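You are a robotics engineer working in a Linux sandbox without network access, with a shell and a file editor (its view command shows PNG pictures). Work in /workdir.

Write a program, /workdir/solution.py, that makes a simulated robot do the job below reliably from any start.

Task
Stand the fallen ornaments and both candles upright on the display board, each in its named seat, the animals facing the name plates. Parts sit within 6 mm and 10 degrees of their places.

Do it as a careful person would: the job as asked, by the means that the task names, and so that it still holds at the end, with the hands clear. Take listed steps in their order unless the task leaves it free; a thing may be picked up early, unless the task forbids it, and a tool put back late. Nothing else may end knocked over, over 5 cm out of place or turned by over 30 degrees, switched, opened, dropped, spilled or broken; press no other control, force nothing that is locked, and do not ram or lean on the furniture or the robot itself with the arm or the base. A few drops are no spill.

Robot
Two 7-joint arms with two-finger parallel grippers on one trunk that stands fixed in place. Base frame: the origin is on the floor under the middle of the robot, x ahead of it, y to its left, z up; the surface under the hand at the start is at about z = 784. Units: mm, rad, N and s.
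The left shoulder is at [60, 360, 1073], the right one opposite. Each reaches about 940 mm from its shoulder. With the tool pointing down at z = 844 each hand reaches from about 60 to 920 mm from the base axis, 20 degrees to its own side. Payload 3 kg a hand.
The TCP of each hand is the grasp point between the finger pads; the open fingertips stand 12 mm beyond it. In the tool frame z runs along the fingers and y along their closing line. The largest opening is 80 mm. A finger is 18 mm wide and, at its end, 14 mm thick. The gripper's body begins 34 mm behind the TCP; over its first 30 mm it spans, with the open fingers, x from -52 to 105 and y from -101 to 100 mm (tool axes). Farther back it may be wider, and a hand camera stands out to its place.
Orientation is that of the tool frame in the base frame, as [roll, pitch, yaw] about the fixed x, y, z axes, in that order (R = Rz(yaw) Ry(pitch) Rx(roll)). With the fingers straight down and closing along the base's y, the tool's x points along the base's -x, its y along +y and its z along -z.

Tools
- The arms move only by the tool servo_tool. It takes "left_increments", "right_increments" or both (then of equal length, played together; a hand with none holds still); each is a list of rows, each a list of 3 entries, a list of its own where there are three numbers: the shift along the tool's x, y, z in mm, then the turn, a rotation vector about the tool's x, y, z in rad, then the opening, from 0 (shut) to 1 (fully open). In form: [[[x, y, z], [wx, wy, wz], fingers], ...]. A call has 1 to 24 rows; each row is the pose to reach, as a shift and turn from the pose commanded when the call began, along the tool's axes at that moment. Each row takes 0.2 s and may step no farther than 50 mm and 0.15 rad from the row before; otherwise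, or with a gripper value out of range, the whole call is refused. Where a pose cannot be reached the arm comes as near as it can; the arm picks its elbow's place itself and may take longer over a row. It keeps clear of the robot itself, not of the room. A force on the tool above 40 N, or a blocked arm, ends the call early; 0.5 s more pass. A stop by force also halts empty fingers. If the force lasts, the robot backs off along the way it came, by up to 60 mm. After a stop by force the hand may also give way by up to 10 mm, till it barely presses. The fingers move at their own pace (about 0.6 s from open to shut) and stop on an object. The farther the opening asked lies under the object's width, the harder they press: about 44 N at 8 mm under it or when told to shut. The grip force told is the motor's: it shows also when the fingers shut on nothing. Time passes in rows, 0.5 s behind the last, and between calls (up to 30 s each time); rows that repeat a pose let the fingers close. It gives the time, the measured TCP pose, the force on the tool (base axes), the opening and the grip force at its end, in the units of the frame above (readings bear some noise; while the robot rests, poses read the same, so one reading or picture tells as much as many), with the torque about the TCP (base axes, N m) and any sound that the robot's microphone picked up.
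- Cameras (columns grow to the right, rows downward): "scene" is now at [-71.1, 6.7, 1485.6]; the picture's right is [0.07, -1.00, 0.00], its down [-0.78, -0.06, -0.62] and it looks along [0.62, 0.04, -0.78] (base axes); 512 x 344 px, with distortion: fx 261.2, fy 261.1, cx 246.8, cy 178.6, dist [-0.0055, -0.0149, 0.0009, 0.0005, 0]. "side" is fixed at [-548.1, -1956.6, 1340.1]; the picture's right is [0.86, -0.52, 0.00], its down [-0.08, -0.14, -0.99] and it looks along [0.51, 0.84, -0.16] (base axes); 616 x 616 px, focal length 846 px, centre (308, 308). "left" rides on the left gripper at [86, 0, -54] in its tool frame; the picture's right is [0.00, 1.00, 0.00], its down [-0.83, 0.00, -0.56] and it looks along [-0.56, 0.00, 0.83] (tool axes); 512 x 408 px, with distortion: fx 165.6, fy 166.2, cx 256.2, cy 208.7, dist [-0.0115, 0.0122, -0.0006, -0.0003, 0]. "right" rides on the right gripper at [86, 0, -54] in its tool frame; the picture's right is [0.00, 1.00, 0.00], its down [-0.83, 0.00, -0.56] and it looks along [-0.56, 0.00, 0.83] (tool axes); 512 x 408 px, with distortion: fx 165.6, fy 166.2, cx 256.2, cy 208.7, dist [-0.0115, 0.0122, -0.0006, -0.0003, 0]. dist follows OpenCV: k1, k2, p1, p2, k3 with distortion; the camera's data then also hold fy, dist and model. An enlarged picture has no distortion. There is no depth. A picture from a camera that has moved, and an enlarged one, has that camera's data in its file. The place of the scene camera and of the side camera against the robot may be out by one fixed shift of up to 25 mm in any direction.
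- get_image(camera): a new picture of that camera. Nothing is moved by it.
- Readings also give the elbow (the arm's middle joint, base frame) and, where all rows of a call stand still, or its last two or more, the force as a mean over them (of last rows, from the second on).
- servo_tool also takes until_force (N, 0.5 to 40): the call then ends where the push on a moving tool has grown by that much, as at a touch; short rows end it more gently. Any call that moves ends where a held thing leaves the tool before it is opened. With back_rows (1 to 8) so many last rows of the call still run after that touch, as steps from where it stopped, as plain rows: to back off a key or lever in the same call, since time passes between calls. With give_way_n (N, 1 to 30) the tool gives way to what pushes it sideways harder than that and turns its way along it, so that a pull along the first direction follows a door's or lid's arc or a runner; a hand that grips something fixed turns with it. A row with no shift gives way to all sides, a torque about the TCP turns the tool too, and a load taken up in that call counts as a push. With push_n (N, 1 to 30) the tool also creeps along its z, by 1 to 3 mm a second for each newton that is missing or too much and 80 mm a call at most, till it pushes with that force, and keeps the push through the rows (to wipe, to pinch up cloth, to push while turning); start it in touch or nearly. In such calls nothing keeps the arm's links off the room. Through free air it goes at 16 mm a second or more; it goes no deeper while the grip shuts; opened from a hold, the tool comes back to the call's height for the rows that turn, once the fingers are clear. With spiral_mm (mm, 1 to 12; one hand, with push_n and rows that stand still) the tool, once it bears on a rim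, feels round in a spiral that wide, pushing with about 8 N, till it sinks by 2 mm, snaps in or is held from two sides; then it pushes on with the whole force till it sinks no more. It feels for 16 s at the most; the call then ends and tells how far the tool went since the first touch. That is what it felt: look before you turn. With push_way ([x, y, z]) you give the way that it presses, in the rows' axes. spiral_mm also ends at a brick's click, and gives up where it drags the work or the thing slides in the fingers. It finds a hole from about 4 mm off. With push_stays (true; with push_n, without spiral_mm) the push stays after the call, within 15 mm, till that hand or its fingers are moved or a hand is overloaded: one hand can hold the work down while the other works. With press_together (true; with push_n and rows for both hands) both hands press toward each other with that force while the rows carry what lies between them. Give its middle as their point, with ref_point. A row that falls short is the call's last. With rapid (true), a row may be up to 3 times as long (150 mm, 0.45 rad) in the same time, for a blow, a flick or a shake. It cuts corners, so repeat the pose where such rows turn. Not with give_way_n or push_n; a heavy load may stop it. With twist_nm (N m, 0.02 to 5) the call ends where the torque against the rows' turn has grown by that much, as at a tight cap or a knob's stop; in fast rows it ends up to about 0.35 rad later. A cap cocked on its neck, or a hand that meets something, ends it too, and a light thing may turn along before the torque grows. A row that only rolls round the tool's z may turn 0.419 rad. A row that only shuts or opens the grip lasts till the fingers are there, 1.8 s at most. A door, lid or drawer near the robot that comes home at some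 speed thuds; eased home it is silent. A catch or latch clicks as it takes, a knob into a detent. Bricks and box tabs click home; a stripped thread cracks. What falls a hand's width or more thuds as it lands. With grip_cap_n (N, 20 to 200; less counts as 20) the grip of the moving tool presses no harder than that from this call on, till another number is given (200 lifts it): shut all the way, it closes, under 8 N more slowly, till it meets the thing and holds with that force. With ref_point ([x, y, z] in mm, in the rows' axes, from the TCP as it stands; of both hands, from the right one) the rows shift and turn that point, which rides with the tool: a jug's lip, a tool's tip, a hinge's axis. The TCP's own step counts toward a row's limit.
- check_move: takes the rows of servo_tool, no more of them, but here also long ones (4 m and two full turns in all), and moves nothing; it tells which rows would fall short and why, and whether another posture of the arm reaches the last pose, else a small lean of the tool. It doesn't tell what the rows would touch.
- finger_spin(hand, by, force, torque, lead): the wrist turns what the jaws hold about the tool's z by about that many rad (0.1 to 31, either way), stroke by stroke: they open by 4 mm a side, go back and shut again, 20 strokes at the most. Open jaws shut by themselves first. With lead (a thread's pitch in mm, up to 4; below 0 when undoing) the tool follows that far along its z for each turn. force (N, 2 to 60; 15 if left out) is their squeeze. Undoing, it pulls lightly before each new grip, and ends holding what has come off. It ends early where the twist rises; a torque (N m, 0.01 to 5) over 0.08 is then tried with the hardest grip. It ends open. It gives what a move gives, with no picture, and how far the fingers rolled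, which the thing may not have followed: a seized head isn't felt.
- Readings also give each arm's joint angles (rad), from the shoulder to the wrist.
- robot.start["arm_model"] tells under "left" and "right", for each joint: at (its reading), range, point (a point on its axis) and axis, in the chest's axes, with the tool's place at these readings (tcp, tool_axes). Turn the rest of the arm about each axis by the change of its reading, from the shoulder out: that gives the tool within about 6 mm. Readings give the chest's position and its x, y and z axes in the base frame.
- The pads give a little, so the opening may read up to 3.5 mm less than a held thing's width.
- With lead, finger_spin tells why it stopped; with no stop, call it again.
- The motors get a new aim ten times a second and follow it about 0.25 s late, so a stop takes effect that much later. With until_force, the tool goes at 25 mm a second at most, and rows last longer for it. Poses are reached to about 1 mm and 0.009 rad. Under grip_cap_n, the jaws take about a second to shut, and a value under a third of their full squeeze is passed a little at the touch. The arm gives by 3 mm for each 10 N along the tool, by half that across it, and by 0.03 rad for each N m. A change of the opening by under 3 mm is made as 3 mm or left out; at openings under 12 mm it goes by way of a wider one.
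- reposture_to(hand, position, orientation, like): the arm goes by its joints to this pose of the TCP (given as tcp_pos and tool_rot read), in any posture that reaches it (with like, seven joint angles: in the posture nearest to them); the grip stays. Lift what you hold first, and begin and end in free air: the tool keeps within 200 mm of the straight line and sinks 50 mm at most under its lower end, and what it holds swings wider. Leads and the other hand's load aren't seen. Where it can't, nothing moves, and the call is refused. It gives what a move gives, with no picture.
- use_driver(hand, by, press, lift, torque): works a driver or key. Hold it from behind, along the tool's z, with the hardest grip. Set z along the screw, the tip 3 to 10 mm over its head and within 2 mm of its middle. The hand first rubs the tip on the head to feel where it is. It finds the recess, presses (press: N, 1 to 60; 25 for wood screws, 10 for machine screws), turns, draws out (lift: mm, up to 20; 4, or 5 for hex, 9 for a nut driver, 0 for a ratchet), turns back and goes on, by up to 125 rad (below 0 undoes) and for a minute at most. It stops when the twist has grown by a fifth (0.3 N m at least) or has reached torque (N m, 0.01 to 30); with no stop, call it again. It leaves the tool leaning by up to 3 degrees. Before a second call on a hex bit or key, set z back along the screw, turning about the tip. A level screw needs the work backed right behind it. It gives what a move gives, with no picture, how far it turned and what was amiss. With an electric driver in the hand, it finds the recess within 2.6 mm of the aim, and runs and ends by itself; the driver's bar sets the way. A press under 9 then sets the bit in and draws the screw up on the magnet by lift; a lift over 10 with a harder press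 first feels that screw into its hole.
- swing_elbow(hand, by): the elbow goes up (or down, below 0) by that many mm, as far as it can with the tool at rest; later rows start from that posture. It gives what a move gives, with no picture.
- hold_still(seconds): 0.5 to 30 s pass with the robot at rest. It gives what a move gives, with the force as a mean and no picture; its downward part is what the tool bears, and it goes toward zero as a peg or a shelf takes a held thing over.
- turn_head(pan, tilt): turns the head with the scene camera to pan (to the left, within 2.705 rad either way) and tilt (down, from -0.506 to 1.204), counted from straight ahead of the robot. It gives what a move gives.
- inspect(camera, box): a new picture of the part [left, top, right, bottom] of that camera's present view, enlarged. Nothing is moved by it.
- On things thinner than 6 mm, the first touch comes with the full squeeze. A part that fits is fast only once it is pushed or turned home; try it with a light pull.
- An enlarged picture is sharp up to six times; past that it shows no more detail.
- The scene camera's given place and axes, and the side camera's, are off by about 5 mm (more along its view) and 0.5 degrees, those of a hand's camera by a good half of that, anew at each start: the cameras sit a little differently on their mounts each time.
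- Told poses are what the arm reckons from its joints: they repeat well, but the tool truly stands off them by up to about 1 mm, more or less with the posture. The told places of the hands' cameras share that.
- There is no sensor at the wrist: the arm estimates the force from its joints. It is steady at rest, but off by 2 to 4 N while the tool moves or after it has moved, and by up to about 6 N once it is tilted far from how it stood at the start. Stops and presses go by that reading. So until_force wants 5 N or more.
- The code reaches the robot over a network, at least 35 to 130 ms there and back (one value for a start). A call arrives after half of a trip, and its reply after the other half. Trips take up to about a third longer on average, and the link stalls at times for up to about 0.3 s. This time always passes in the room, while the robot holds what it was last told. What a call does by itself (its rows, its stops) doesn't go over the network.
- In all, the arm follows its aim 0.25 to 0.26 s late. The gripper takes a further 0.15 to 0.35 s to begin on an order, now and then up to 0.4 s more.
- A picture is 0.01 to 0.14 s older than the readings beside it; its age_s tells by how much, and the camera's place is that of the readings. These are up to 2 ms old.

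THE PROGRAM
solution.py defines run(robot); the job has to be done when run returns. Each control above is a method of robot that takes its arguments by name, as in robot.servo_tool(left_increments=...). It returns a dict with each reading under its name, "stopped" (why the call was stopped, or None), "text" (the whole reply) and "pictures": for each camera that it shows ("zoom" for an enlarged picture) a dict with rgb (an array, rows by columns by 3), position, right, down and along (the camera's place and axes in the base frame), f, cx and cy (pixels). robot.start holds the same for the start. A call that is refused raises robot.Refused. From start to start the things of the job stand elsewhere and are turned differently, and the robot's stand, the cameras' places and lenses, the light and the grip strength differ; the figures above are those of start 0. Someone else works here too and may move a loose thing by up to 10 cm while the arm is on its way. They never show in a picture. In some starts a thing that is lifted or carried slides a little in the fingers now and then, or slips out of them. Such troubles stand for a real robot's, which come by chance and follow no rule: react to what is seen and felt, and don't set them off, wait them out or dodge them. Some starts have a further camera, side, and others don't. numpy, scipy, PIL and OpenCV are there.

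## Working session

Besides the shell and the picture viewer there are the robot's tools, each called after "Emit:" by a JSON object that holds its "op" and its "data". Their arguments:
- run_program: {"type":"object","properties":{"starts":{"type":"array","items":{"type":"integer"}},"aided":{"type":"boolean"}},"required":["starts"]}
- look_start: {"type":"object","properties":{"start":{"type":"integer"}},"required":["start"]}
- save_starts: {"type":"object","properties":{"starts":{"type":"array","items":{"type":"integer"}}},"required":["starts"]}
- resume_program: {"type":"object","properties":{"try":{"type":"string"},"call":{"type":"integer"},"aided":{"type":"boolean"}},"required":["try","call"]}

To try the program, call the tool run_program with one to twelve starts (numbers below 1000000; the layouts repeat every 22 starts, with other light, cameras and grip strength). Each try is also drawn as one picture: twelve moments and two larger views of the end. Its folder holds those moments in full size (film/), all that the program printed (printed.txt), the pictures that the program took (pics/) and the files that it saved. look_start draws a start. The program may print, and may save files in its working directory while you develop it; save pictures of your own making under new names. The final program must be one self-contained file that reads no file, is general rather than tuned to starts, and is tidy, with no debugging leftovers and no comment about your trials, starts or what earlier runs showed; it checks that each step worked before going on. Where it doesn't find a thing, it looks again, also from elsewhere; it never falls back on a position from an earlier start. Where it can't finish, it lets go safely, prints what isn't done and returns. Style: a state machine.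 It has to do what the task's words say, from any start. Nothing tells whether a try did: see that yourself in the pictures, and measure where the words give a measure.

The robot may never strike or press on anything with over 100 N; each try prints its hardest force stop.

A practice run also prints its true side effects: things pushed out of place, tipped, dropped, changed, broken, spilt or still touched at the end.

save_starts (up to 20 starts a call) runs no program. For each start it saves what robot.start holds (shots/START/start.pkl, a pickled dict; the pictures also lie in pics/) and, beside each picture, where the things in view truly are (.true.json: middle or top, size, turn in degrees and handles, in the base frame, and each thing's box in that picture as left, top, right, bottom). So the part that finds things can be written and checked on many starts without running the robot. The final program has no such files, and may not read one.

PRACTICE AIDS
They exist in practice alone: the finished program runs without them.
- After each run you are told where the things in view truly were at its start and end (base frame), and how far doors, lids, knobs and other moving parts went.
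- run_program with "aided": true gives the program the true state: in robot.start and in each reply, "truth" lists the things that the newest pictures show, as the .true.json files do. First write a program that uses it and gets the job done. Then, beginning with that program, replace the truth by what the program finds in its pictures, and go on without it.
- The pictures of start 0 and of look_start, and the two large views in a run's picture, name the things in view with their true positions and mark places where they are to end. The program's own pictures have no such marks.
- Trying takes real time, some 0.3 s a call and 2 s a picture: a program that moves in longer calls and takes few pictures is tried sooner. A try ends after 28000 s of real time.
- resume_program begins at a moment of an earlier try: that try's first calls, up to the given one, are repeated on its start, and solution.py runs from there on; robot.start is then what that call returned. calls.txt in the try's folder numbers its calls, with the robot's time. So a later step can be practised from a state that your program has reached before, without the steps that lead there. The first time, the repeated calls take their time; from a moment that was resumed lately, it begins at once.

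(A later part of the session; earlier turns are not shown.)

```bash
cd /workdir && cat > /tmp/e21.py <<'EOF'
for run,i in (('034_start40',164),('034_start37',183)):
    d=load_rec(run); c=cell_at(d,i,18); t=c.things[-1]; print(t.pose, t.centre, apply(t.pose,t.shape.foliage[:,:3]).mean(0))
    obst=pick_obstacles(c,t)
    for g in t.shape.grasps:
        T=t.pose@g.tool
        if T[2,2]<-.7 and g.lean>115 and g.cost<4:
            w=approaches(T[None])[0]; print(round(g.cost,1),apply(g.tool,(0,0,12)).round(),g.opening,six(T).round(),obst.hand_gap(np.vstack([w,shifted(T,Z*30)[None]]),g.opening).round(1),(apply(T,Gripper.at(g.opening).points[:,:3])[:,2].min()-t.shape.lowest(t.pose)).round(1))
EOF
tools/run.sh /tmp/e21.py
```

```text
[[   0.11    0.25    0.96  612.11]
 [  -0.01    0.97   -0.25 -226.47]
 [  -0.99    0.02    0.11  811.77]
 [   0.      0.      0.      1.  ]] [ 651.4  -236.54  816.22] [ 795.01 -314.67  872.41]
3.8 [-9.  0. 40.] 72 [ 643. -235.  834.  179.   36.  165.] [ 18.2   1.1 -11.7 -12.2  -0.7] 31.6
3.8 [-9.  0. 40.] 72 [ 643. -235.  834. -179.  -36.  -15.] [44.  21.4 14.9 14.9 32.2] 34.7
2.5 [-9.  0. 50.] 76 [ 653. -237.  836.  179.   36.  165.] [22.4  2.2 -9.4 -9.9  2.5] 32.7
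1.2 [-9.  0. 60.] 80.0 [ 662. -240.  837.  179.   36.  165.] [26.7  3.4 -8.  -8.4  6.4] 33.8
2.8 [-12.   0.  58.] 78 [ 660. -239.  839.  179.   36.  165.] [28.8  5.7 -7.3 -8.4  8.1] 36.6
0.0 [-9.  0. 70.] 80.0 [ 672. -242.  838.  179.   36.  165.] [27.2  5.3 -5.4 -7.9 10.4] 34.9
1.5 [-12.   0.  68.] 80.0 [ 670. -242.  841.  179.   36.  165.] [30.1  7.1 -3.8 -8.  12.2] 37.7
[[   0.11    0.22    0.97  617.8 ]
 [   0.01    0.98   -0.22 -196.36]
 [  -0.99    0.03    0.1   809.65]
 [   0.      0.      0.      1.  ]] [ 657.37 -205.38  813.87] [ 803.27 -280.31  868.49]
3.8 [-9.  0. 40.] 72 [ 649. -204.  832.  178.   36.  166.] [24.8 11.3  9.  10.2 15.6] 32.7
3.8 [-9.  0. 40.] 72 [ 649. -204.  832. -178.  -36.  -14.] [50.1 33.8 31.1 31.1 45. ] 34.8
2.5 [-9.  0. 50.] 76 [ 659. -206.  833.  178.   36.  166.] [28.7 15.3 11.2 11.9 18.1] 33.8
1.2 [-9.  0. 60.] 80.0 [ 668. -209.  834.  178.   36.  166.] [32.7 18.  12.9 12.2 21. ] 34.8
2.8 [-12.   0.  58.] 78 [ 666. -208.  837.  178.   36.  166.] [34.6 19.5 13.2 12.4 22.5] 37.6
0.0 [-9.  0. 70.] 80.0 [ 678. -211.  835.  178.   36.  166.] [35.5 20.8 13.8 14.3 24.3] 35.8
1.5 [-12.   0.  68.] 80.0 [ 676. -210.  838.  178.   36.  166.] [37.7 22.1 14.4 13.5 25.8] 38.7
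```

```bash
cd /workdir && PYTHONPATH=tools python3 - <<'EOF'
from sub import *
f='src/35_shapes.py'
sub(f,'''def pot_grips():
    """From each of the four sides, under the leaves; the higher, the nearer to the centre of weight."""
    return [(turn(Z, yaw) @ (-19.5, 0, z), turn(Z, yaw) @ Y, range(-60, -121, -10), (64 - z) / 8)
            for yaw in range(0, 360, 90) for z in (34, 44, 54, 64)]
''','''def pot_grips(heights, leans):
    """From each of the four sides, under the leaves. The lower the grip, the more a tilted pot sags in it."""
    return [(turn(Z, yaw) @ (-19.5, 0, z), turn(Z, yaw) @ Y, [-lean for lean in leans], (64 - z) / 8)
            for yaw in range(0, 360, 90) for z in heights]
''')
sub(f,'''        "leaf", ((0, 0), (0, 84)), pot_grips(), folds=4, creases=pot_creases(),
''','''        "leaf", ((0, 0), (0, 84)), pot_grips((54, 64), range(60, 121, 10)) + pot_grips((34, 44), (60, 70, 80)),
        pot_grips((34, 44), range(90, 121, 10)), folds=4, creases=pot_creases(),
''')
sub('src/90_job.py','''(small, WAYS_TO_SEAT, 5), (pots, WAYS_TO_SEAT, 5), (pots, LAY, 5))''','''(small, WAYS_TO_SEAT, 5), (pots, WAYS_TO_SEAT, 5), (pots, SHIFT, 3), (pots, LAY, 5), (pots, CLEAR, 4))''')
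sub('src/90_job.py','''        self.holder.withdraw()
        return self.route
''','''        self.holder.withdraw()
        has_sagged(self.holder)
        return self.route
''')
sub('src/80_skills.py','''def hand_over(gives):''','''def has_sagged(hand):
    """Looks whether a pot has turned in the fingers under its own weight, which swings its flowers far."""
    before = hand.grasp
    if hand.load.shape.leafy:
        measure_load(hand, hand.cell.cameras["scene"])
    return departs(hand.grasp.tool, before.tool, 12, 8)


def hand_over(gives):''')
sub('src/80_skills.py','''    giver.travel(gives.joints[-1], gives.goal)
''','''    giver.travel(gives.joints[-1], gives.goal)
    if has_sagged(giver):
        return False
''')
sub('src/70_plans.py','''    costs = [np.abs(attitude) @ tolls + place[2] / 100 for place in MEETING_PLACES for attitude in attitudes]
''','''    attitude_costs = np.abs(attitudes) @ tolls + [upright * max(0, math.acos(frame[2, 2]) / DEG - 20) / 10 for frame in frames]
    costs = [cost + place[2] / 100 for place in MEETING_PLACES for cost in attitude_costs]
''')
EOF
grep -n "def departs" -A8 src/10_geometry.py; grep -n "def euler" -A8 src/10_geometry.py; cat dev/play.py
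```

```text
98:def departs(a, b, distance, angle, at=(0, 0, 0)):
99-    return np.greater(difference(a, b, at), (distance, angle)).any()
100-
101-
102-def nearest(frames, frame):
103-    return min(frames, key=lambda one: difference(one, frame)[1])
104-
105-
106-def tool_pose(position, approach, closing):
51:def euler(matrix):
52-    """Roll, pitch and yaw."""
53-    yaw = math.atan2(matrix[1, 0], matrix[0, 0])
54-    rest = turn(Z, -yaw / DEG) @ matrix
55-    return [math.atan2(-rest[1, 2], rest[1, 1]), math.atan2(-rest[2, 0], rest[0, 0]), yaw]
56-
57-
58-def pose(rotation=None, position=(0, 0, 0)):
59-    result = np.eye(4)
BASE=None
FRESH={0: [295.0, 262.0], 1: [358.0, 244.0], 2: [332.0, 271.0], 3: [325.0, 271.0], 4: [303.0, 298.0], 5: [366.0, 312.0], 6: [324.0, 255.0], 7: [350.0, 326.0], 8: [371.0, 313.0], 9: [309.0, 250.0], 10: [327.0, 318.0], 11: [311.0, 321.0], 12: [354.0, 245.0], 13: [375.0, 291.0], 14: [339.0, 314.0], 15: [359.0, 255.0], 16: [347.0, 238.0], 17: [309.0, 303.0], 18: [313.0, 235.0], 19: [320.0, 315.0], 20: [370.0, 256.0], 21: [354.0, 322.0]}
def layout(n):
    global BASE
    if BASE is None:
        d=load_rec('016_start13'); BASE=d['views'][-1]['things'],json.load(open('/workdir/shots/13/pics/000_scene.true.json'))['things']
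    c=Cell(FakeRobot(n)); T={}
    for f in glob.glob(f'/workdir/shots/{n}/pics/*.true.json'):
        for t in json.load(open(f))['things']: T[t['name'],t.get('tilt',0)<10]=t
    by=T['display board',True]['centre'][1]; c.board=c.room=pose(None,(518,by,801))
    for t,(name,p) in zip(c.things,BASE[0]):
        key={'spray':'room spray bottle','candle':'gold candle','pot':'artificial flower pot'}.get(name,'toy '+name); up=p[2,2]>.7
        a=[x for x in BASE[1] if x['name']==key and (x['tilt']<10)==up][0]; b=T[key,up]
        t.pose=pose(turn(Z,b['yaw']-a['yaw']),b['centre'])@pose(None,-np.array(a['centre']))@p
    F=T.get(('air freshener',True)); c.freshener=c.board@pose(None,(*(np.array(FRESH[n])+(4,3)),-17))
    for h in c.hands.values(): c.robot.set(h.name,h.arm.outline(h.home[None])[0][0],h.home)
    c.readings.update(c.robot.r); return c,F is not None
def say(r):
    return f"{r.hand.name[0]} {r.purpose}{'(rough)'*r.grasp.rough} c{r.cost:.1f} at{apply(r.grasp.tool,(0,0,12)).round()} dir{r.grasp.tool[:3,2].round(1)} lean{r.grasp.lean:.0f}/{math.degrees(math.acos(min(1,-r.goal[2,2]))):.0f} w{r.grasp.width:.0f}"
def onward(c,r,t):
    if r.purpose not in('lay','clear'): return plan_onward(r.hand,t,r.grasp,r.purpose,r.place)
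    h=r.hand; keep=t.pose; c.robot.set(h.name,r.goal,r.joints[-1]); c.readings.update(c.robot.r); h.load,h.grasp=t,r.grasp; t.pose=None
    o=plan_onward(h,t,r.grasp,r.purpose,r.place)
    h.load=h.grasp=None; t.pose=keep; c.robot.set(h.name,h.arm.outline(h.home[None])[0][0],h.home); c.readings.update(c.robot.r); return o
def play(n,c=None,steps=20):
    if c is None: c,F=layout(n); print('start',n,'freshener',F)
    j=Job(c.robot); j.cell=c
    for k in range(steps):
        t0=time.time()
        for t,p in j.agenda():
            r=plan_pick(c,t,p)
            if r: break
            print('   --',t.name,p)
        else: break
        o=onward(c,r,t); s=say(r); t.picks[r.purpose]+=1
        if r.purpose=='shift': s+=f' {(o.place-t.pose)[:3,3]}'
        if r.purpose=='pass':
            g=o.takes.grasp; s+=f" -> at{apply(g.tool,(0,0,12)).round()} dir{g.tool[:3,2].round(1)} gap{passing_gap(r.grasp,g,inverse(r.grasp.tool)@g.tool):.0f} pc{partners(t.shape,r.grasp)[0][0]:.1f} c{o.cost:.1f}"; o=plan_seating(r.hand.other,t,g)
        print('  ',t.name,' '.join(s.split()),f'on{o.cost:.1f} {time.time()-t0:.1f}s'); t.made_way=t.seat is not None; t.pose,t.seat=o.place,o.seat
    print('undone',[t.name for t in c.things if not t.seat])

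for n in map(int,sys.argv[1:]): play(n); sys.stdout.flush()
```

```bash
cd /workdir && PYTHONPATH=tools python3 - <<'EOF'
from sub import *
sub('src/70_plans.py','''    attitude_costs = np.abs(attitudes) @ tolls + [upright * max(0, math.acos(frame[2, 2]) / DEG - 20) / 10 for frame in frames]
    costs = [cost + place[2] / 100 for place in MEETING_PLACES for cost in attitude_costs]
''','''    toppling = upright * 12 * np.maximum(0, math.cos(20 * DEG) - np.array(frames)[:, 2, 2])
    costs = [cost + place[2] / 100 for place in MEETING_PLACES for cost in np.abs(attitudes) @ tolls + toppling]
''')
EOF
(tools/run.sh dev/play.py 0 1 2 3 4 5 6 7 8 9 10 > /tmp/playA.txt 2>&1 &) ; tools/run.sh dev/play.py 11 12 13 14 15 16 17 18 19 20 21 > /tmp/playB.txt 2>&1; sleep 45; cat /tmp/playA.txt /tmp/playB.txt | awk '/^start/{printf "\n%s:",$2} /^   pot/{printf " [%s %s %s %s%s%s]",$2,$3,$4,$5,$6,$7} /undone|Error/{printf " %s",$0}'
```

```text
0: [r shift c1.4 at[-9.0.70.]] [r lay c15.2 at[-9.0.70.]] [l pass c9.3 at[-9.0.70.]] undone []
1: [r shift c1.6 at[-9.0.70.]] [r shift(rough) c5.1 at[-7.0.46.]] [l pass c9.9 at[-9.0.70.]] undone []
2: [r shift c1.6 at[-9.0.70.]] [l pass c11.4 at[-8.0.58.]] undone []
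3: [l shift c1.4 at[-9.0.70.]] [l pass c9.9 at[-9.0.70.]] undone []
4: [r shift(rough) c4.7 at[-7.0.46.]] [l pass c9.9 at[-9.0.70.]] undone []
5: [r shift c1.7 at[-9.0.70.]] [l pass c9.9 at[-9.0.70.]] undone []
6: [r shift c1.6 at[-9.0.70.]] [l pass c11.4 at[-8.0.58.]] undone []
7: [l shift c1.3 at[-9.0.70.]] [l pass c9.9 at[-9.0.70.]] undone []
8: [l shift c1.4 at[-9.0.70.]] [l pass c9.9 at[-9.0.70.]] undone []
9: [l shift c1.4 at[-9.0.70.]] [l pass c9.9 at[-9.0.70.]] undone []
10: [r shift c1.6 at[-9.0.70.]] [l pass c11.4 at[-8.0.58.]] undone []
11: [l shift c1.4 at[-9.0.70.]] [l pass c9.9 at[-9.0.70.]] undone []
12: [r shift c1.3 at[-9.0.70.]] [r shift c2.1 at[-9.0.70.]] [r lay c15.3 at[-9.0.70.]] [l pass c11.5 at[-9.0.70.]] undone []
13: [r shift c1.3 at[-9.0.70.]] [r shift c1.7 at[-9.0.70.]] [r lay c15.3 at[-9.0.70.]] [l pass c11.5 at[-9.0.70.]] undone []
14: [l shift c1.3 at[-9.0.70.]] [l pass c9.9 at[-9.0.70.]] undone []
15: [r shift(rough) c4.7 at[-7.0.46.]] [l pass c9.9 at[-9.0.70.]] undone []
16: [l shift c1.4 at[-9.0.70.]] [l pass c9.9 at[-9.0.70.]] undone []
17: [l shift c1.3 at[-9.0.70.]] [l pass c9.9 at[-9.0.70.]] undone []
18: [l shift c1.4 at[-9.0.70.]] [l pass c11.5 at[-8.0.58.]] undone []
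19: [l shift c1.4 at[-9.0.70.]] [l pass c9.9 at[-9.0.70.]] undone []
20: [r shift c1.3 at[-9.0.70.]] [r shift c2.1 at[-9.0.70.]] [r lay c15.3 at[-9.0.70.]] [l pass c11.5 at[-9.0.70.]] undone []
21: [r shift(rough) c4.7 at[-7.0.46.]] [l pass c9.9 at[-9.0.70.]] undone []
```

```bash
cd /workdir && cat > dev/sag.py <<'EOF'

# ---- experiment: only the pot, with a weak or a low grip
import os
START=int(os.getcwd().split('start')[-1].split('_')[0])
_survey=survey
def survey(cell):
    _survey(cell)
    for t in cell.things:
        if not t.shape.leafy: t.setbacks=MOST_SETBACKS
_grip2=grip
def grip(hand,thing,grasp,frame):
    global GRIP_N
    GRIP_N=(26,20,22,20)[START%4] if grasp.lean>85 else 40
    _grip2(hand,thing,grasp,frame)
if START%2==0:
    SHAPES['pot'].grips=[(*g,False) for g in pot_grips((34,),range(90,121,10))+pot_grips((34,44,54,64),(60,70,80))]
EOF
tools/build.sh dev/record.py dev/trace.py dev/sag.py
```

```text
2691 /workdir/solution.py
```

Emit:
{"op": "run_program", "data": {"starts": [0,1,2,3,4,5,12,18], "aided": true}}

```text
start 0: the program ran to its end; ended at 259 s after 171 calls; force stops 0; side effects: none; picture: runs/036_start0/film.png
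truly, at the start (base frame, mm): room spray bottle middle [678.0, 117.0, 806.0], turned -84.0 degrees; toy panda middle [678.0, 1.0, 807.0], turned -1.0 degrees; toy rhino middle [680.0, -116.0, 809.0], turned -170.0 degrees; gold candle middle [834.0, 128.0, 809.0], turned -79.0 degrees; gold candle middle [795.0, -38.0, 815.0], turned -87.0 degrees; toy lion middle [674.0, 228.0, 803.0], turned 7.0 degrees; toy tiger middle [858.0, -136.0, 801.0], turned 158.0 degrees; artificial flower pot middle [763.0, -325.0, 877.0], turned -104.0 degrees; lighter trigger middle [472.0, 793.0, 794.0], slid to -0.0 (shut 0.0, open 7.0); gas lighter middle [475.0, 762.0, 794.0], turned -90.0 degrees; candle snuffer middle [537.0, 608.0, 802.0], turned -88.0 degrees; display board middle [518.0, -35.0, 792.0], turned -90.0 degrees; sponge middle [615.0, 760.0, 800.0]
truly, at the end (base frame, mm): room spray bottle middle [678.0, 117.0, 806.0], turned -84.0 degrees; toy panda middle [678.0, 1.0, 807.0], turned -1.0 degrees; toy rhino middle [680.0, -116.0, 809.0], turned -170.0 degrees; gold candle middle [834.0, 128.0, 809.0], turned -79.0 degrees; gold candle middle [795.0, -38.0, 815.0], turned -87.0 degrees; toy lion middle [674.0, 228.0, 803.0], turned 7.0 degrees; toy tiger middle [858.0, -136.0, 801.0], turned 158.0 degrees; artificial flower pot middle [489.0, -282.0, 958.0], turned -180.0 degrees; candle snuffer middle [537.0, 608.0, 802.0], turned -88.0 degrees
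truly, parts that move: lighter trigger slides from 0 (shut) to 7 (open) mm: -0 at the start, -0 to -0 on the way, -0 at the end; air freshener lid turns from 0 (shut) to 92 (open) degrees: -0 at the start, -0 to -0 on the way, -0 at the end; socket switch turns from -6 (shut) to 6 (open) degrees: -6 at the start, -6 to -6 on the way, -6 at the end
the pot stands in its seat
Not done: panda, rhino, lion, spray, candle, candle, tiger

start 1: the program ran to its end; ended at 230 s after 146 calls; force stops 0; side effects: none; picture: runs/036_start1/film.png
truly, at the start (base frame, mm): room spray bottle middle [673.0, 214.0, 806.0], turned -86.0 degrees; toy panda middle [670.0, 99.0, 807.0], turned -3.0 degrees; toy rhino middle [668.0, -19.0, 809.0], turned -172.0 degrees; gold candle middle [840.0, 207.0, 809.0], turned -89.0 degrees; gold candle middle [813.0, 97.0, 815.0], turned -61.0 degrees; toy lion middle [673.0, 326.0, 803.0], turned 5.0 degrees; toy tiger middle [852.0, -15.0, 801.0], turned 171.0 degrees; artificial flower pot middle [763.0, -225.0, 877.0], turned -104.0 degrees; display board middle [518.0, 65.0, 792.0], turned -90.0 degrees; lighter trigger middle [472.0, 893.0, 794.0], slid to -0.0 (shut 0.0, open 7.0); gas lighter middle [475.0, 862.0, 794.0], turned -90.0 degrees; candle snuffer middle [537.0, 708.0, 802.0], turned -88.0 degrees; top desk drawer middle [389.0, 816.0, 647.0], slid to 0.0 (shut 0.0, open 360.0); flat tray middle [671.0, 153.0, 788.0], turned -91.0 degrees
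truly, at the end (base frame, mm): room spray bottle middle [673.0, 214.0, 806.0], turned -86.0 degrees; toy panda middle [670.0, 99.0, 807.0], turned -3.0 degrees; toy rhino middle [668.0, -19.0, 809.0], turned -172.0 degrees; gold candle middle [840.0, 207.0, 809.0], turned -89.0 degrees; gold candle middle [813.0, 97.0, 815.0], turned -61.0 degrees; toy lion middle [673.0, 326.0, 803.0], turned 5.0 degrees; toy tiger middle [852.0, -15.0, 801.0], turned 171.0 degrees; artificial flower pot middle [489.0, -182.0, 958.0], turned 179.0 degrees
truly, parts that move: lighter trigger slides from 0 (shut) to 7 (open) mm: -0 at the start, -0 to -0 on the way, -0 at the end; top desk drawer slides from 0 (shut) to 360 (open) mm: 0 at the start, 0 to 0 on the way, 0 at the end; air freshener lid turns from 0 (shut) to 92 (open) degrees: -0 at the start, -0 to -0 on the way, -0 at the end; air freshener lid catch slides from 0 (shut) to 4 (open) mm: -0 at the start, -0 to -0 on the way, -0 at the end; socket switch turns from -6 (shut) to 6 (open) degrees: -6 at the start, -6 to -6 on the way, -6 at the end
lift: the pot slipped out of the left hand
the pot stands in its seat
Not done: panda, rhino, lion, spray, candle, candle, tiger

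start 2: the program ran to its end; ended at 204 s after 128 calls; force stops 0; side effects: none; picture: runs/036_start2/film.png
truly, at the start (base frame, mm): room spray bottle middle [681.0, 213.0, 806.0], turned -84.0 degrees; toy panda middle [680.0, 98.0, 807.0], turned -1.0 degrees; toy rhino middle [681.0, -20.0, 809.0], turned -171.0 degrees; gold candle middle [822.0, 230.0, 809.0], turned -84.0 degrees; gold candle middle [816.0, 81.0, 815.0], turned -113.0 degrees; toy lion middle [678.0, 325.0, 803.0], turned 6.0 degrees; toy tiger middle [851.0, -22.0, 801.0], turned 164.0 degrees; artificial flower pot middle [763.0, -225.0, 877.0], turned -104.0 degrees; lighter trigger middle [472.0, 893.0, 794.0], slid to -0.0 (shut 0.0, open 7.0); display board middle [518.0, 65.0, 792.0], turned -90.0 degrees; candle snuffer middle [537.0, 708.0, 802.0], turned -88.0 degrees; gas lighter middle [475.0, 862.0, 794.0], turned -90.0 degrees
truly, at the end (base frame, mm): room spray bottle middle [681.0, 213.0, 806.0], turned -84.0 degrees; toy panda middle [680.0, 98.0, 807.0], turned -1.0 degrees; toy rhino middle [681.0, -20.0, 809.0], turned -171.0 degrees; gold candle middle [822.0, 230.0, 809.0], turned -84.0 degrees; gold candle middle [816.0, 81.0, 815.0], turned -113.0 degrees; toy lion middle [678.0, 325.0, 803.0], turned 6.0 degrees; toy tiger middle [851.0, -22.0, 801.0], turned 164.0 degrees; artificial flower pot middle [489.0, -182.0, 958.0], turned 179.0 degrees
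truly, parts that move: lighter trigger slides from 0 (shut) to 7 (open) mm: -0 at the start, -0 to -0 on the way, -0 at the end; air freshener lid catch slides from 0 (shut) to 4 (open) mm: -0 at the start, -0 to -0 on the way, -0 at the end; air freshener lid turns from 0 (shut) to 92 (open) degrees: -0 at the start, -0 to -0 on the way, -0 at the end; small spray bottle trigger turns from 0 (shut) to 20 (open) degrees: -0 at the start, -0 to -0 on the way, -0 at the end; air freshener switch slides from 0 (shut) to 14 (open) mm: 0 at the start, 0 to 0 on the way, 0 at the end; socket switch turns from -6 (shut) to 6 (open) degrees: -6 at the start, -6 to -6 on the way, -6 at the end
the pot stands in its seat
Not done: panda, rhino, lion, spray, candle, candle, tiger

start 3: the program ran to its end; ended at 188 s after 117 calls; force stops 0; side effects: none; picture: runs/036_start3/film.png
truly, at the start (base frame, mm): room spray bottle middle [679.0, 190.0, 806.0], turned -85.0 degrees; toy panda middle [677.0, 75.0, 807.0], turned -2.0 degrees; toy rhino middle [677.0, -43.0, 809.0], turned -171.0 degrees; gold candle middle [833.0, 207.0, 809.0], turned -86.0 degrees; gold candle middle [809.0, 63.0, 815.0], turned -107.0 degrees; toy lion middle [677.0, 302.0, 803.0], turned 6.0 degrees; toy tiger middle [852.0, -46.0, 801.0], turned 165.0 degrees; artificial flower pot middle [763.0, -225.0, 877.0], turned -104.0 degrees; display board middle [518.0, 65.0, 792.0], turned -90.0 degrees; lighter trigger middle [472.0, 893.0, 794.0], slid to -0.0 (shut 0.0, open 7.0); candle snuffer middle [537.0, 709.0, 802.0], turned -88.0 degrees; gas lighter middle [475.0, 863.0, 794.0], turned -90.0 degrees
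truly, at the end (base frame, mm): room spray bottle middle [679.0, 190.0, 806.0], turned -85.0 degrees; toy panda middle [677.0, 75.0, 807.0], turned -2.0 degrees; toy rhino middle [677.0, -43.0, 809.0], turned -171.0 degrees; gold candle middle [833.0, 207.0, 809.0], turned -86.0 degrees; gold candle middle [809.0, 63.0, 815.0], turned -107.0 degrees; toy lion middle [677.0, 302.0, 803.0], turned 6.0 degrees; toy tiger middle [852.0, -46.0, 801.0], turned 165.0 degrees; artificial flower pot middle [489.0, -182.0, 958.0], turned 180.0 degrees
truly, parts that move: lighter trigger slides from 0 (shut) to 7 (open) mm: -0 at the start, -0 to -0 on the way, -0 at the end; air freshener lid turns from 0 (shut) to 92 (open) degrees: -0 at the start, -0 to -0 on the way, -0 at the end; air freshener lid catch slides from 0 (shut) to 4 (open) mm: -0 at the start, -0 to -0 on the way, -0 at the end; spray button slides from 0 (shut) to 2 (open) mm: -0 at the start, -0 to -0 on the way, -0 at the end; socket switch turns from -6 (shut) to 6 (open) degrees: -6 at the start, -6 to -6 on the way, -6 at the end
the pot stands in its seat
Not done: panda, rhino, lion, spray, candle, candle, tiger

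start 4: the program ran to its end; ended at 206 s after 126 calls; force stops 0; side effects: none; picture: runs/036_start4/film.png
truly, at the start (base frame, mm): room spray bottle middle [675.0, 187.0, 806.0], turned -84.0 degrees; toy panda middle [675.0, 72.0, 807.0], turned -1.0 degrees; toy rhino middle [677.0, -45.0, 809.0], turned -170.0 degrees; gold candle middle [823.0, 206.0, 809.0], turned -110.0 degrees; gold candle middle [830.0, 116.0, 815.0], turned -69.0 degrees; toy lion middle [671.0, 299.0, 803.0], turned 7.0 degrees; toy tiger middle [862.0, -24.0, 801.0], turned 156.0 degrees; artificial flower pot middle [763.0, -225.0, 877.0], turned -104.0 degrees; display board middle [518.0, 65.0, 792.0], turned -90.0 degrees; flat tray middle [674.0, 126.0, 788.0], turned -89.0 degrees; lighter trigger middle [472.0, 893.0, 794.0], slid to -0.0 (shut 0.0, open 7.0); candle snuffer middle [537.0, 708.0, 802.0], turned -88.0 degrees; gas lighter middle [475.0, 862.0, 794.0], turned -90.0 degrees
truly, at the end (base frame, mm): room spray bottle middle [675.0, 187.0, 806.0], turned -84.0 degrees; toy panda middle [675.0, 72.0, 807.0], turned -1.0 degrees; toy rhino middle [677.0, -45.0, 809.0], turned -170.0 degrees; gold candle middle [823.0, 206.0, 809.0], turned -110.0 degrees; gold candle middle [830.0, 116.0, 815.0], turned -69.0 degrees; toy lion middle [671.0, 299.0, 803.0], turned 7.0 degrees; toy tiger middle [862.0, -24.0, 801.0], turned 156.0 degrees; artificial flower pot middle [489.0, -181.0, 958.0], turned 179.0 degrees
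truly, parts that move: lighter trigger slides from 0 (shut) to 7 (open) mm: -0 at the start, -0 to -0 on the way, -0 at the end; air freshener lid turns from 0 (shut) to 92 (open) degrees: -0 at the start, -0 to -0 on the way, -0 at the end; socket switch turns from -6 (shut) to 6 (open) degrees: -6 at the start, -6 to -6 on the way, -6 at the end
the pot stands in its seat
Not done: panda, rhino, lion, spray, candle, candle, tiger

start 5: the program ran to its end; ended at 187 s after 117 calls; force stops 0; side effects: none; picture: runs/036_start5/film.png
truly, at the start (base frame, mm): room spray bottle middle [677.0, 185.0, 806.0], turned -84.0 degrees; toy panda middle [677.0, 70.0, 807.0], turned -1.0 degrees; toy rhino middle [678.0, -48.0, 809.0], turned -171.0 degrees; gold candle middle [841.0, 238.0, 809.0], turned -116.0 degrees; gold candle middle [798.0, 65.0, 815.0], turned -94.0 degrees; toy lion middle [674.0, 297.0, 803.0], turned 6.0 degrees; toy tiger middle [869.0, -29.0, 801.0], turned 165.0 degrees; artificial flower pot middle [763.0, -225.0, 877.0], turned -104.0 degrees; lighter trigger middle [472.0, 893.0, 794.0], slid to -0.0 (shut 0.0, open 7.0); candle snuffer middle [537.0, 708.0, 802.0], turned -88.0 degrees; gas lighter middle [475.0, 862.0, 794.0], turned -90.0 degrees; display board middle [518.0, 65.0, 792.0], turned -90.0 degrees
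truly, at the end (base frame, mm): room spray bottle middle [677.0, 185.0, 806.0], turned -84.0 degrees; toy panda middle [677.0, 70.0, 807.0], turned -1.0 degrees; toy rhino middle [678.0, -48.0, 809.0], turned -171.0 degrees; gold candle middle [841.0, 238.0, 809.0], turned -116.0 degrees; gold candle middle [798.0, 65.0, 815.0], turned -94.0 degrees; toy lion middle [674.0, 297.0, 803.0], turned 6.0 degrees; toy tiger middle [869.0, -29.0, 801.0], turned 165.0 degrees; artificial flower pot middle [489.0, -182.0, 958.0], turned 180.0 degrees
truly, parts that move: lighter trigger slides from 0 (shut) to 7 (open) mm: -0 at the start, -0 to -0 on the way, -0 at the end; air freshener lid turns from 0 (shut) to 92 (open) degrees: -0 at the start, -0 to -0 on the way, -0 at the end; socket switch turns from -6 (shut) to 6 (open) degrees: -6 at the start, -6 to -6 on the way, -6 at the end
the pot stands in its seat
Not done: panda, rhino, lion, spray, candle, candle, tiger

start 12: the program ran to its end; ended at 300 s after 195 calls; force stops 0; side effects: none; picture: runs/036_start12/film.png
truly, at the start (base frame, mm): room spray bottle middle [674.0, 41.0, 806.0], turned -85.0 degrees; toy panda middle [672.0, -75.0, 807.0], turned -2.0 degrees; toy rhino middle [671.0, -192.0, 809.0], turned -172.0 degrees; gold candle middle [813.0, 4.0, 809.0], turned -55.0 degrees; gold candle middle [792.0, -79.0, 815.0], turned -85.0 degrees; toy lion middle [672.0, 152.0, 803.0], turned 6.0 degrees; toy tiger middle [863.0, -181.0, 801.0], turned 155.0 degrees; artificial flower pot middle [763.0, -375.0, 877.0], turned -104.0 degrees; air freshener lid catch middle [867.0, 165.0, 992.0], slid to -0.0 (shut 0.0, open 4.0); spray button middle [885.0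, 165.0, 996.0], slid to -0.0 (shut 0.0, open 2.0); air freshener lid middle [857.0, 164.0, 892.0], turned to -0.0 degrees (shut 0.0, open 92.0); air freshener middle [877.0, 165.0, 890.0], turned -89.0 degrees; refill can middle [881.0, 164.0, 867.0], turned -82.0 degrees; flat tray middle [672.0, -20.0, 788.0], turned -90.0 degrees; display board middle [518.0, -85.0, 792.0], turned -90.0 degrees
truly, at the end (base frame, mm): room spray bottle middle [673.0, 51.0, 806.0], turned -104.0 degrees; toy panda middle [612.0, 125.0, 810.0], turned 77.0 degrees; toy rhino middle [647.0, -178.0, 809.0], turned -95.0 degrees; gold candle middle [813.0, 4.0, 809.0], turned -55.0 degrees; gold candle middle [792.0, -79.0, 815.0], turned -85.0 degrees; toy lion middle [683.0, 166.0, 803.0], turned -19.0 degrees; toy tiger middle [863.0, -181.0, 801.0], turned 155.0 degrees; artificial flower pot middle [489.0, -332.0, 958.0], turned 179.0 degrees; candle snuffer middle [537.0, 558.0, 802.0], turned -88.0 degrees
truly, parts that move: air freshener lid catch slides from 0 (shut) to 4 (open) mm: -0 at the start, -0 to -0 on the way, -0 at the end; spray button slides from 0 (shut) to 2 (open) mm: -0 at the start, -0 to -0 on the way, -0 at the end; air freshener lid turns from 0 (shut) to 92 (open) degrees: -0 at the start, -0 to -0 on the way, -0 at the end; socket switch turns from -6 (shut) to 6 (open) degrees: -6 at the start, -6 to -6 on the way, -6 at the end
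the pot stands in its seat
Not done: panda, rhino, lion, spray, candle, candle, tiger

start 18: the program ran to its end; ended at 612 s after 318 calls; force stops 1, the hardest at 43 N; side effects: flower pot on the floor; picture: runs/036_start18/film.png
truly, at the start (base frame, mm): room spray bottle middle [674.0, 141.0, 806.0], turned -85.0 degrees; toy panda middle [672.0, 25.0, 807.0], turned -2.0 degrees; toy rhino middle [671.0, -92.0, 809.0], turned -172.0 degrees; gold candle middle [836.0, 146.0, 809.0], turned -91.0 degrees; gold candle middle [792.0, 58.0, 815.0], turned -86.0 degrees; toy lion middle [672.0, 252.0, 803.0], turned 6.0 degrees; toy tiger middle [872.0, -87.0, 801.0], turned 167.0 degrees; artificial flower pot middle [763.0, -275.0, 877.0], turned -104.0 degrees; lighter trigger middle [472.0, 843.0, 794.0], slid to -0.0 (shut 0.0, open 7.0); gas lighter middle [475.0, 812.0, 794.0], turned -90.0 degrees; candle snuffer middle [537.0, 658.0, 802.0], turned -88.0 degrees; display board middle [518.0, 15.0, 792.0], turned -90.0 degrees; flat tray middle [672.0, 80.0, 788.0], turned -90.0 degrees; top desk drawer middle [389.0, 766.0, 647.0], slid to 0.0 (shut 0.0, open 360.0)
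truly, at the end (base frame, mm): room spray bottle middle [674.0, 141.0, 806.0], turned -85.0 degrees; toy panda middle [672.0, 25.0, 807.0], turned -2.0 degrees; toy rhino middle [669.0, -92.0, 809.0], turned -171.0 degrees; gold candle middle [836.0, 146.0, 809.0], turned -91.0 degrees; gold candle middle [792.0, 58.0, 815.0], turned -86.0 degrees; toy lion middle [672.0, 253.0, 803.0], turned 6.0 degrees; toy tiger middle [872.0, -87.0, 801.0], turned 167.0 degrees; artificial flower pot middle [644.0, -761.0, 93.0], turned 167.0 degrees; candle snuffer middle [537.0, 658.0, 802.0], turned -88.0 degrees
truly, parts that move: lighter trigger slides from 0 (shut) to 7 (open) mm: -0 at the start, -0 to -0 on the way, -0 at the end; top desk drawer slides from 0 (shut) to 360 (open) mm: 0 at the start, 0 to 0 on the way, 0 at the end; small spray bottle trigger turns from 0 (shut) to 20 (open) degrees: -0 at the start, -0 to -0 on the way, -0 at the end; air freshener lid catch slides from 0 (shut) to 4 (open) mm: -0 at the start, -0 to -0 on the way, -0 at the end; air freshener lid turns from 0 (shut) to 92 (open) degrees: -0 at the start, -0 to -0 on the way, -0 at the end; spray button slides from 0 (shut) to 2 (open) mm: -0 at the start, -0 to -0 on the way, -0 at the end; air freshener switch slides from 0 (shut) to 14 (open) mm: 0 at the start, 0 to 0 on the way, 0 at the end; socket switch turns from -6 (shut) to 6 (open) degrees: -6 at the start, -6 to -6 on the way, -6 at the end
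place: the pot met something on its way down
place: stopped (right hand): the force on the tool passed its limit at 43 N (the readings are from after the stop); the commanded pose is now the measured one
verify: the pot is not where it was
Not done: panda, rhino, lion, spray, candle, candle, tiger, pot
```

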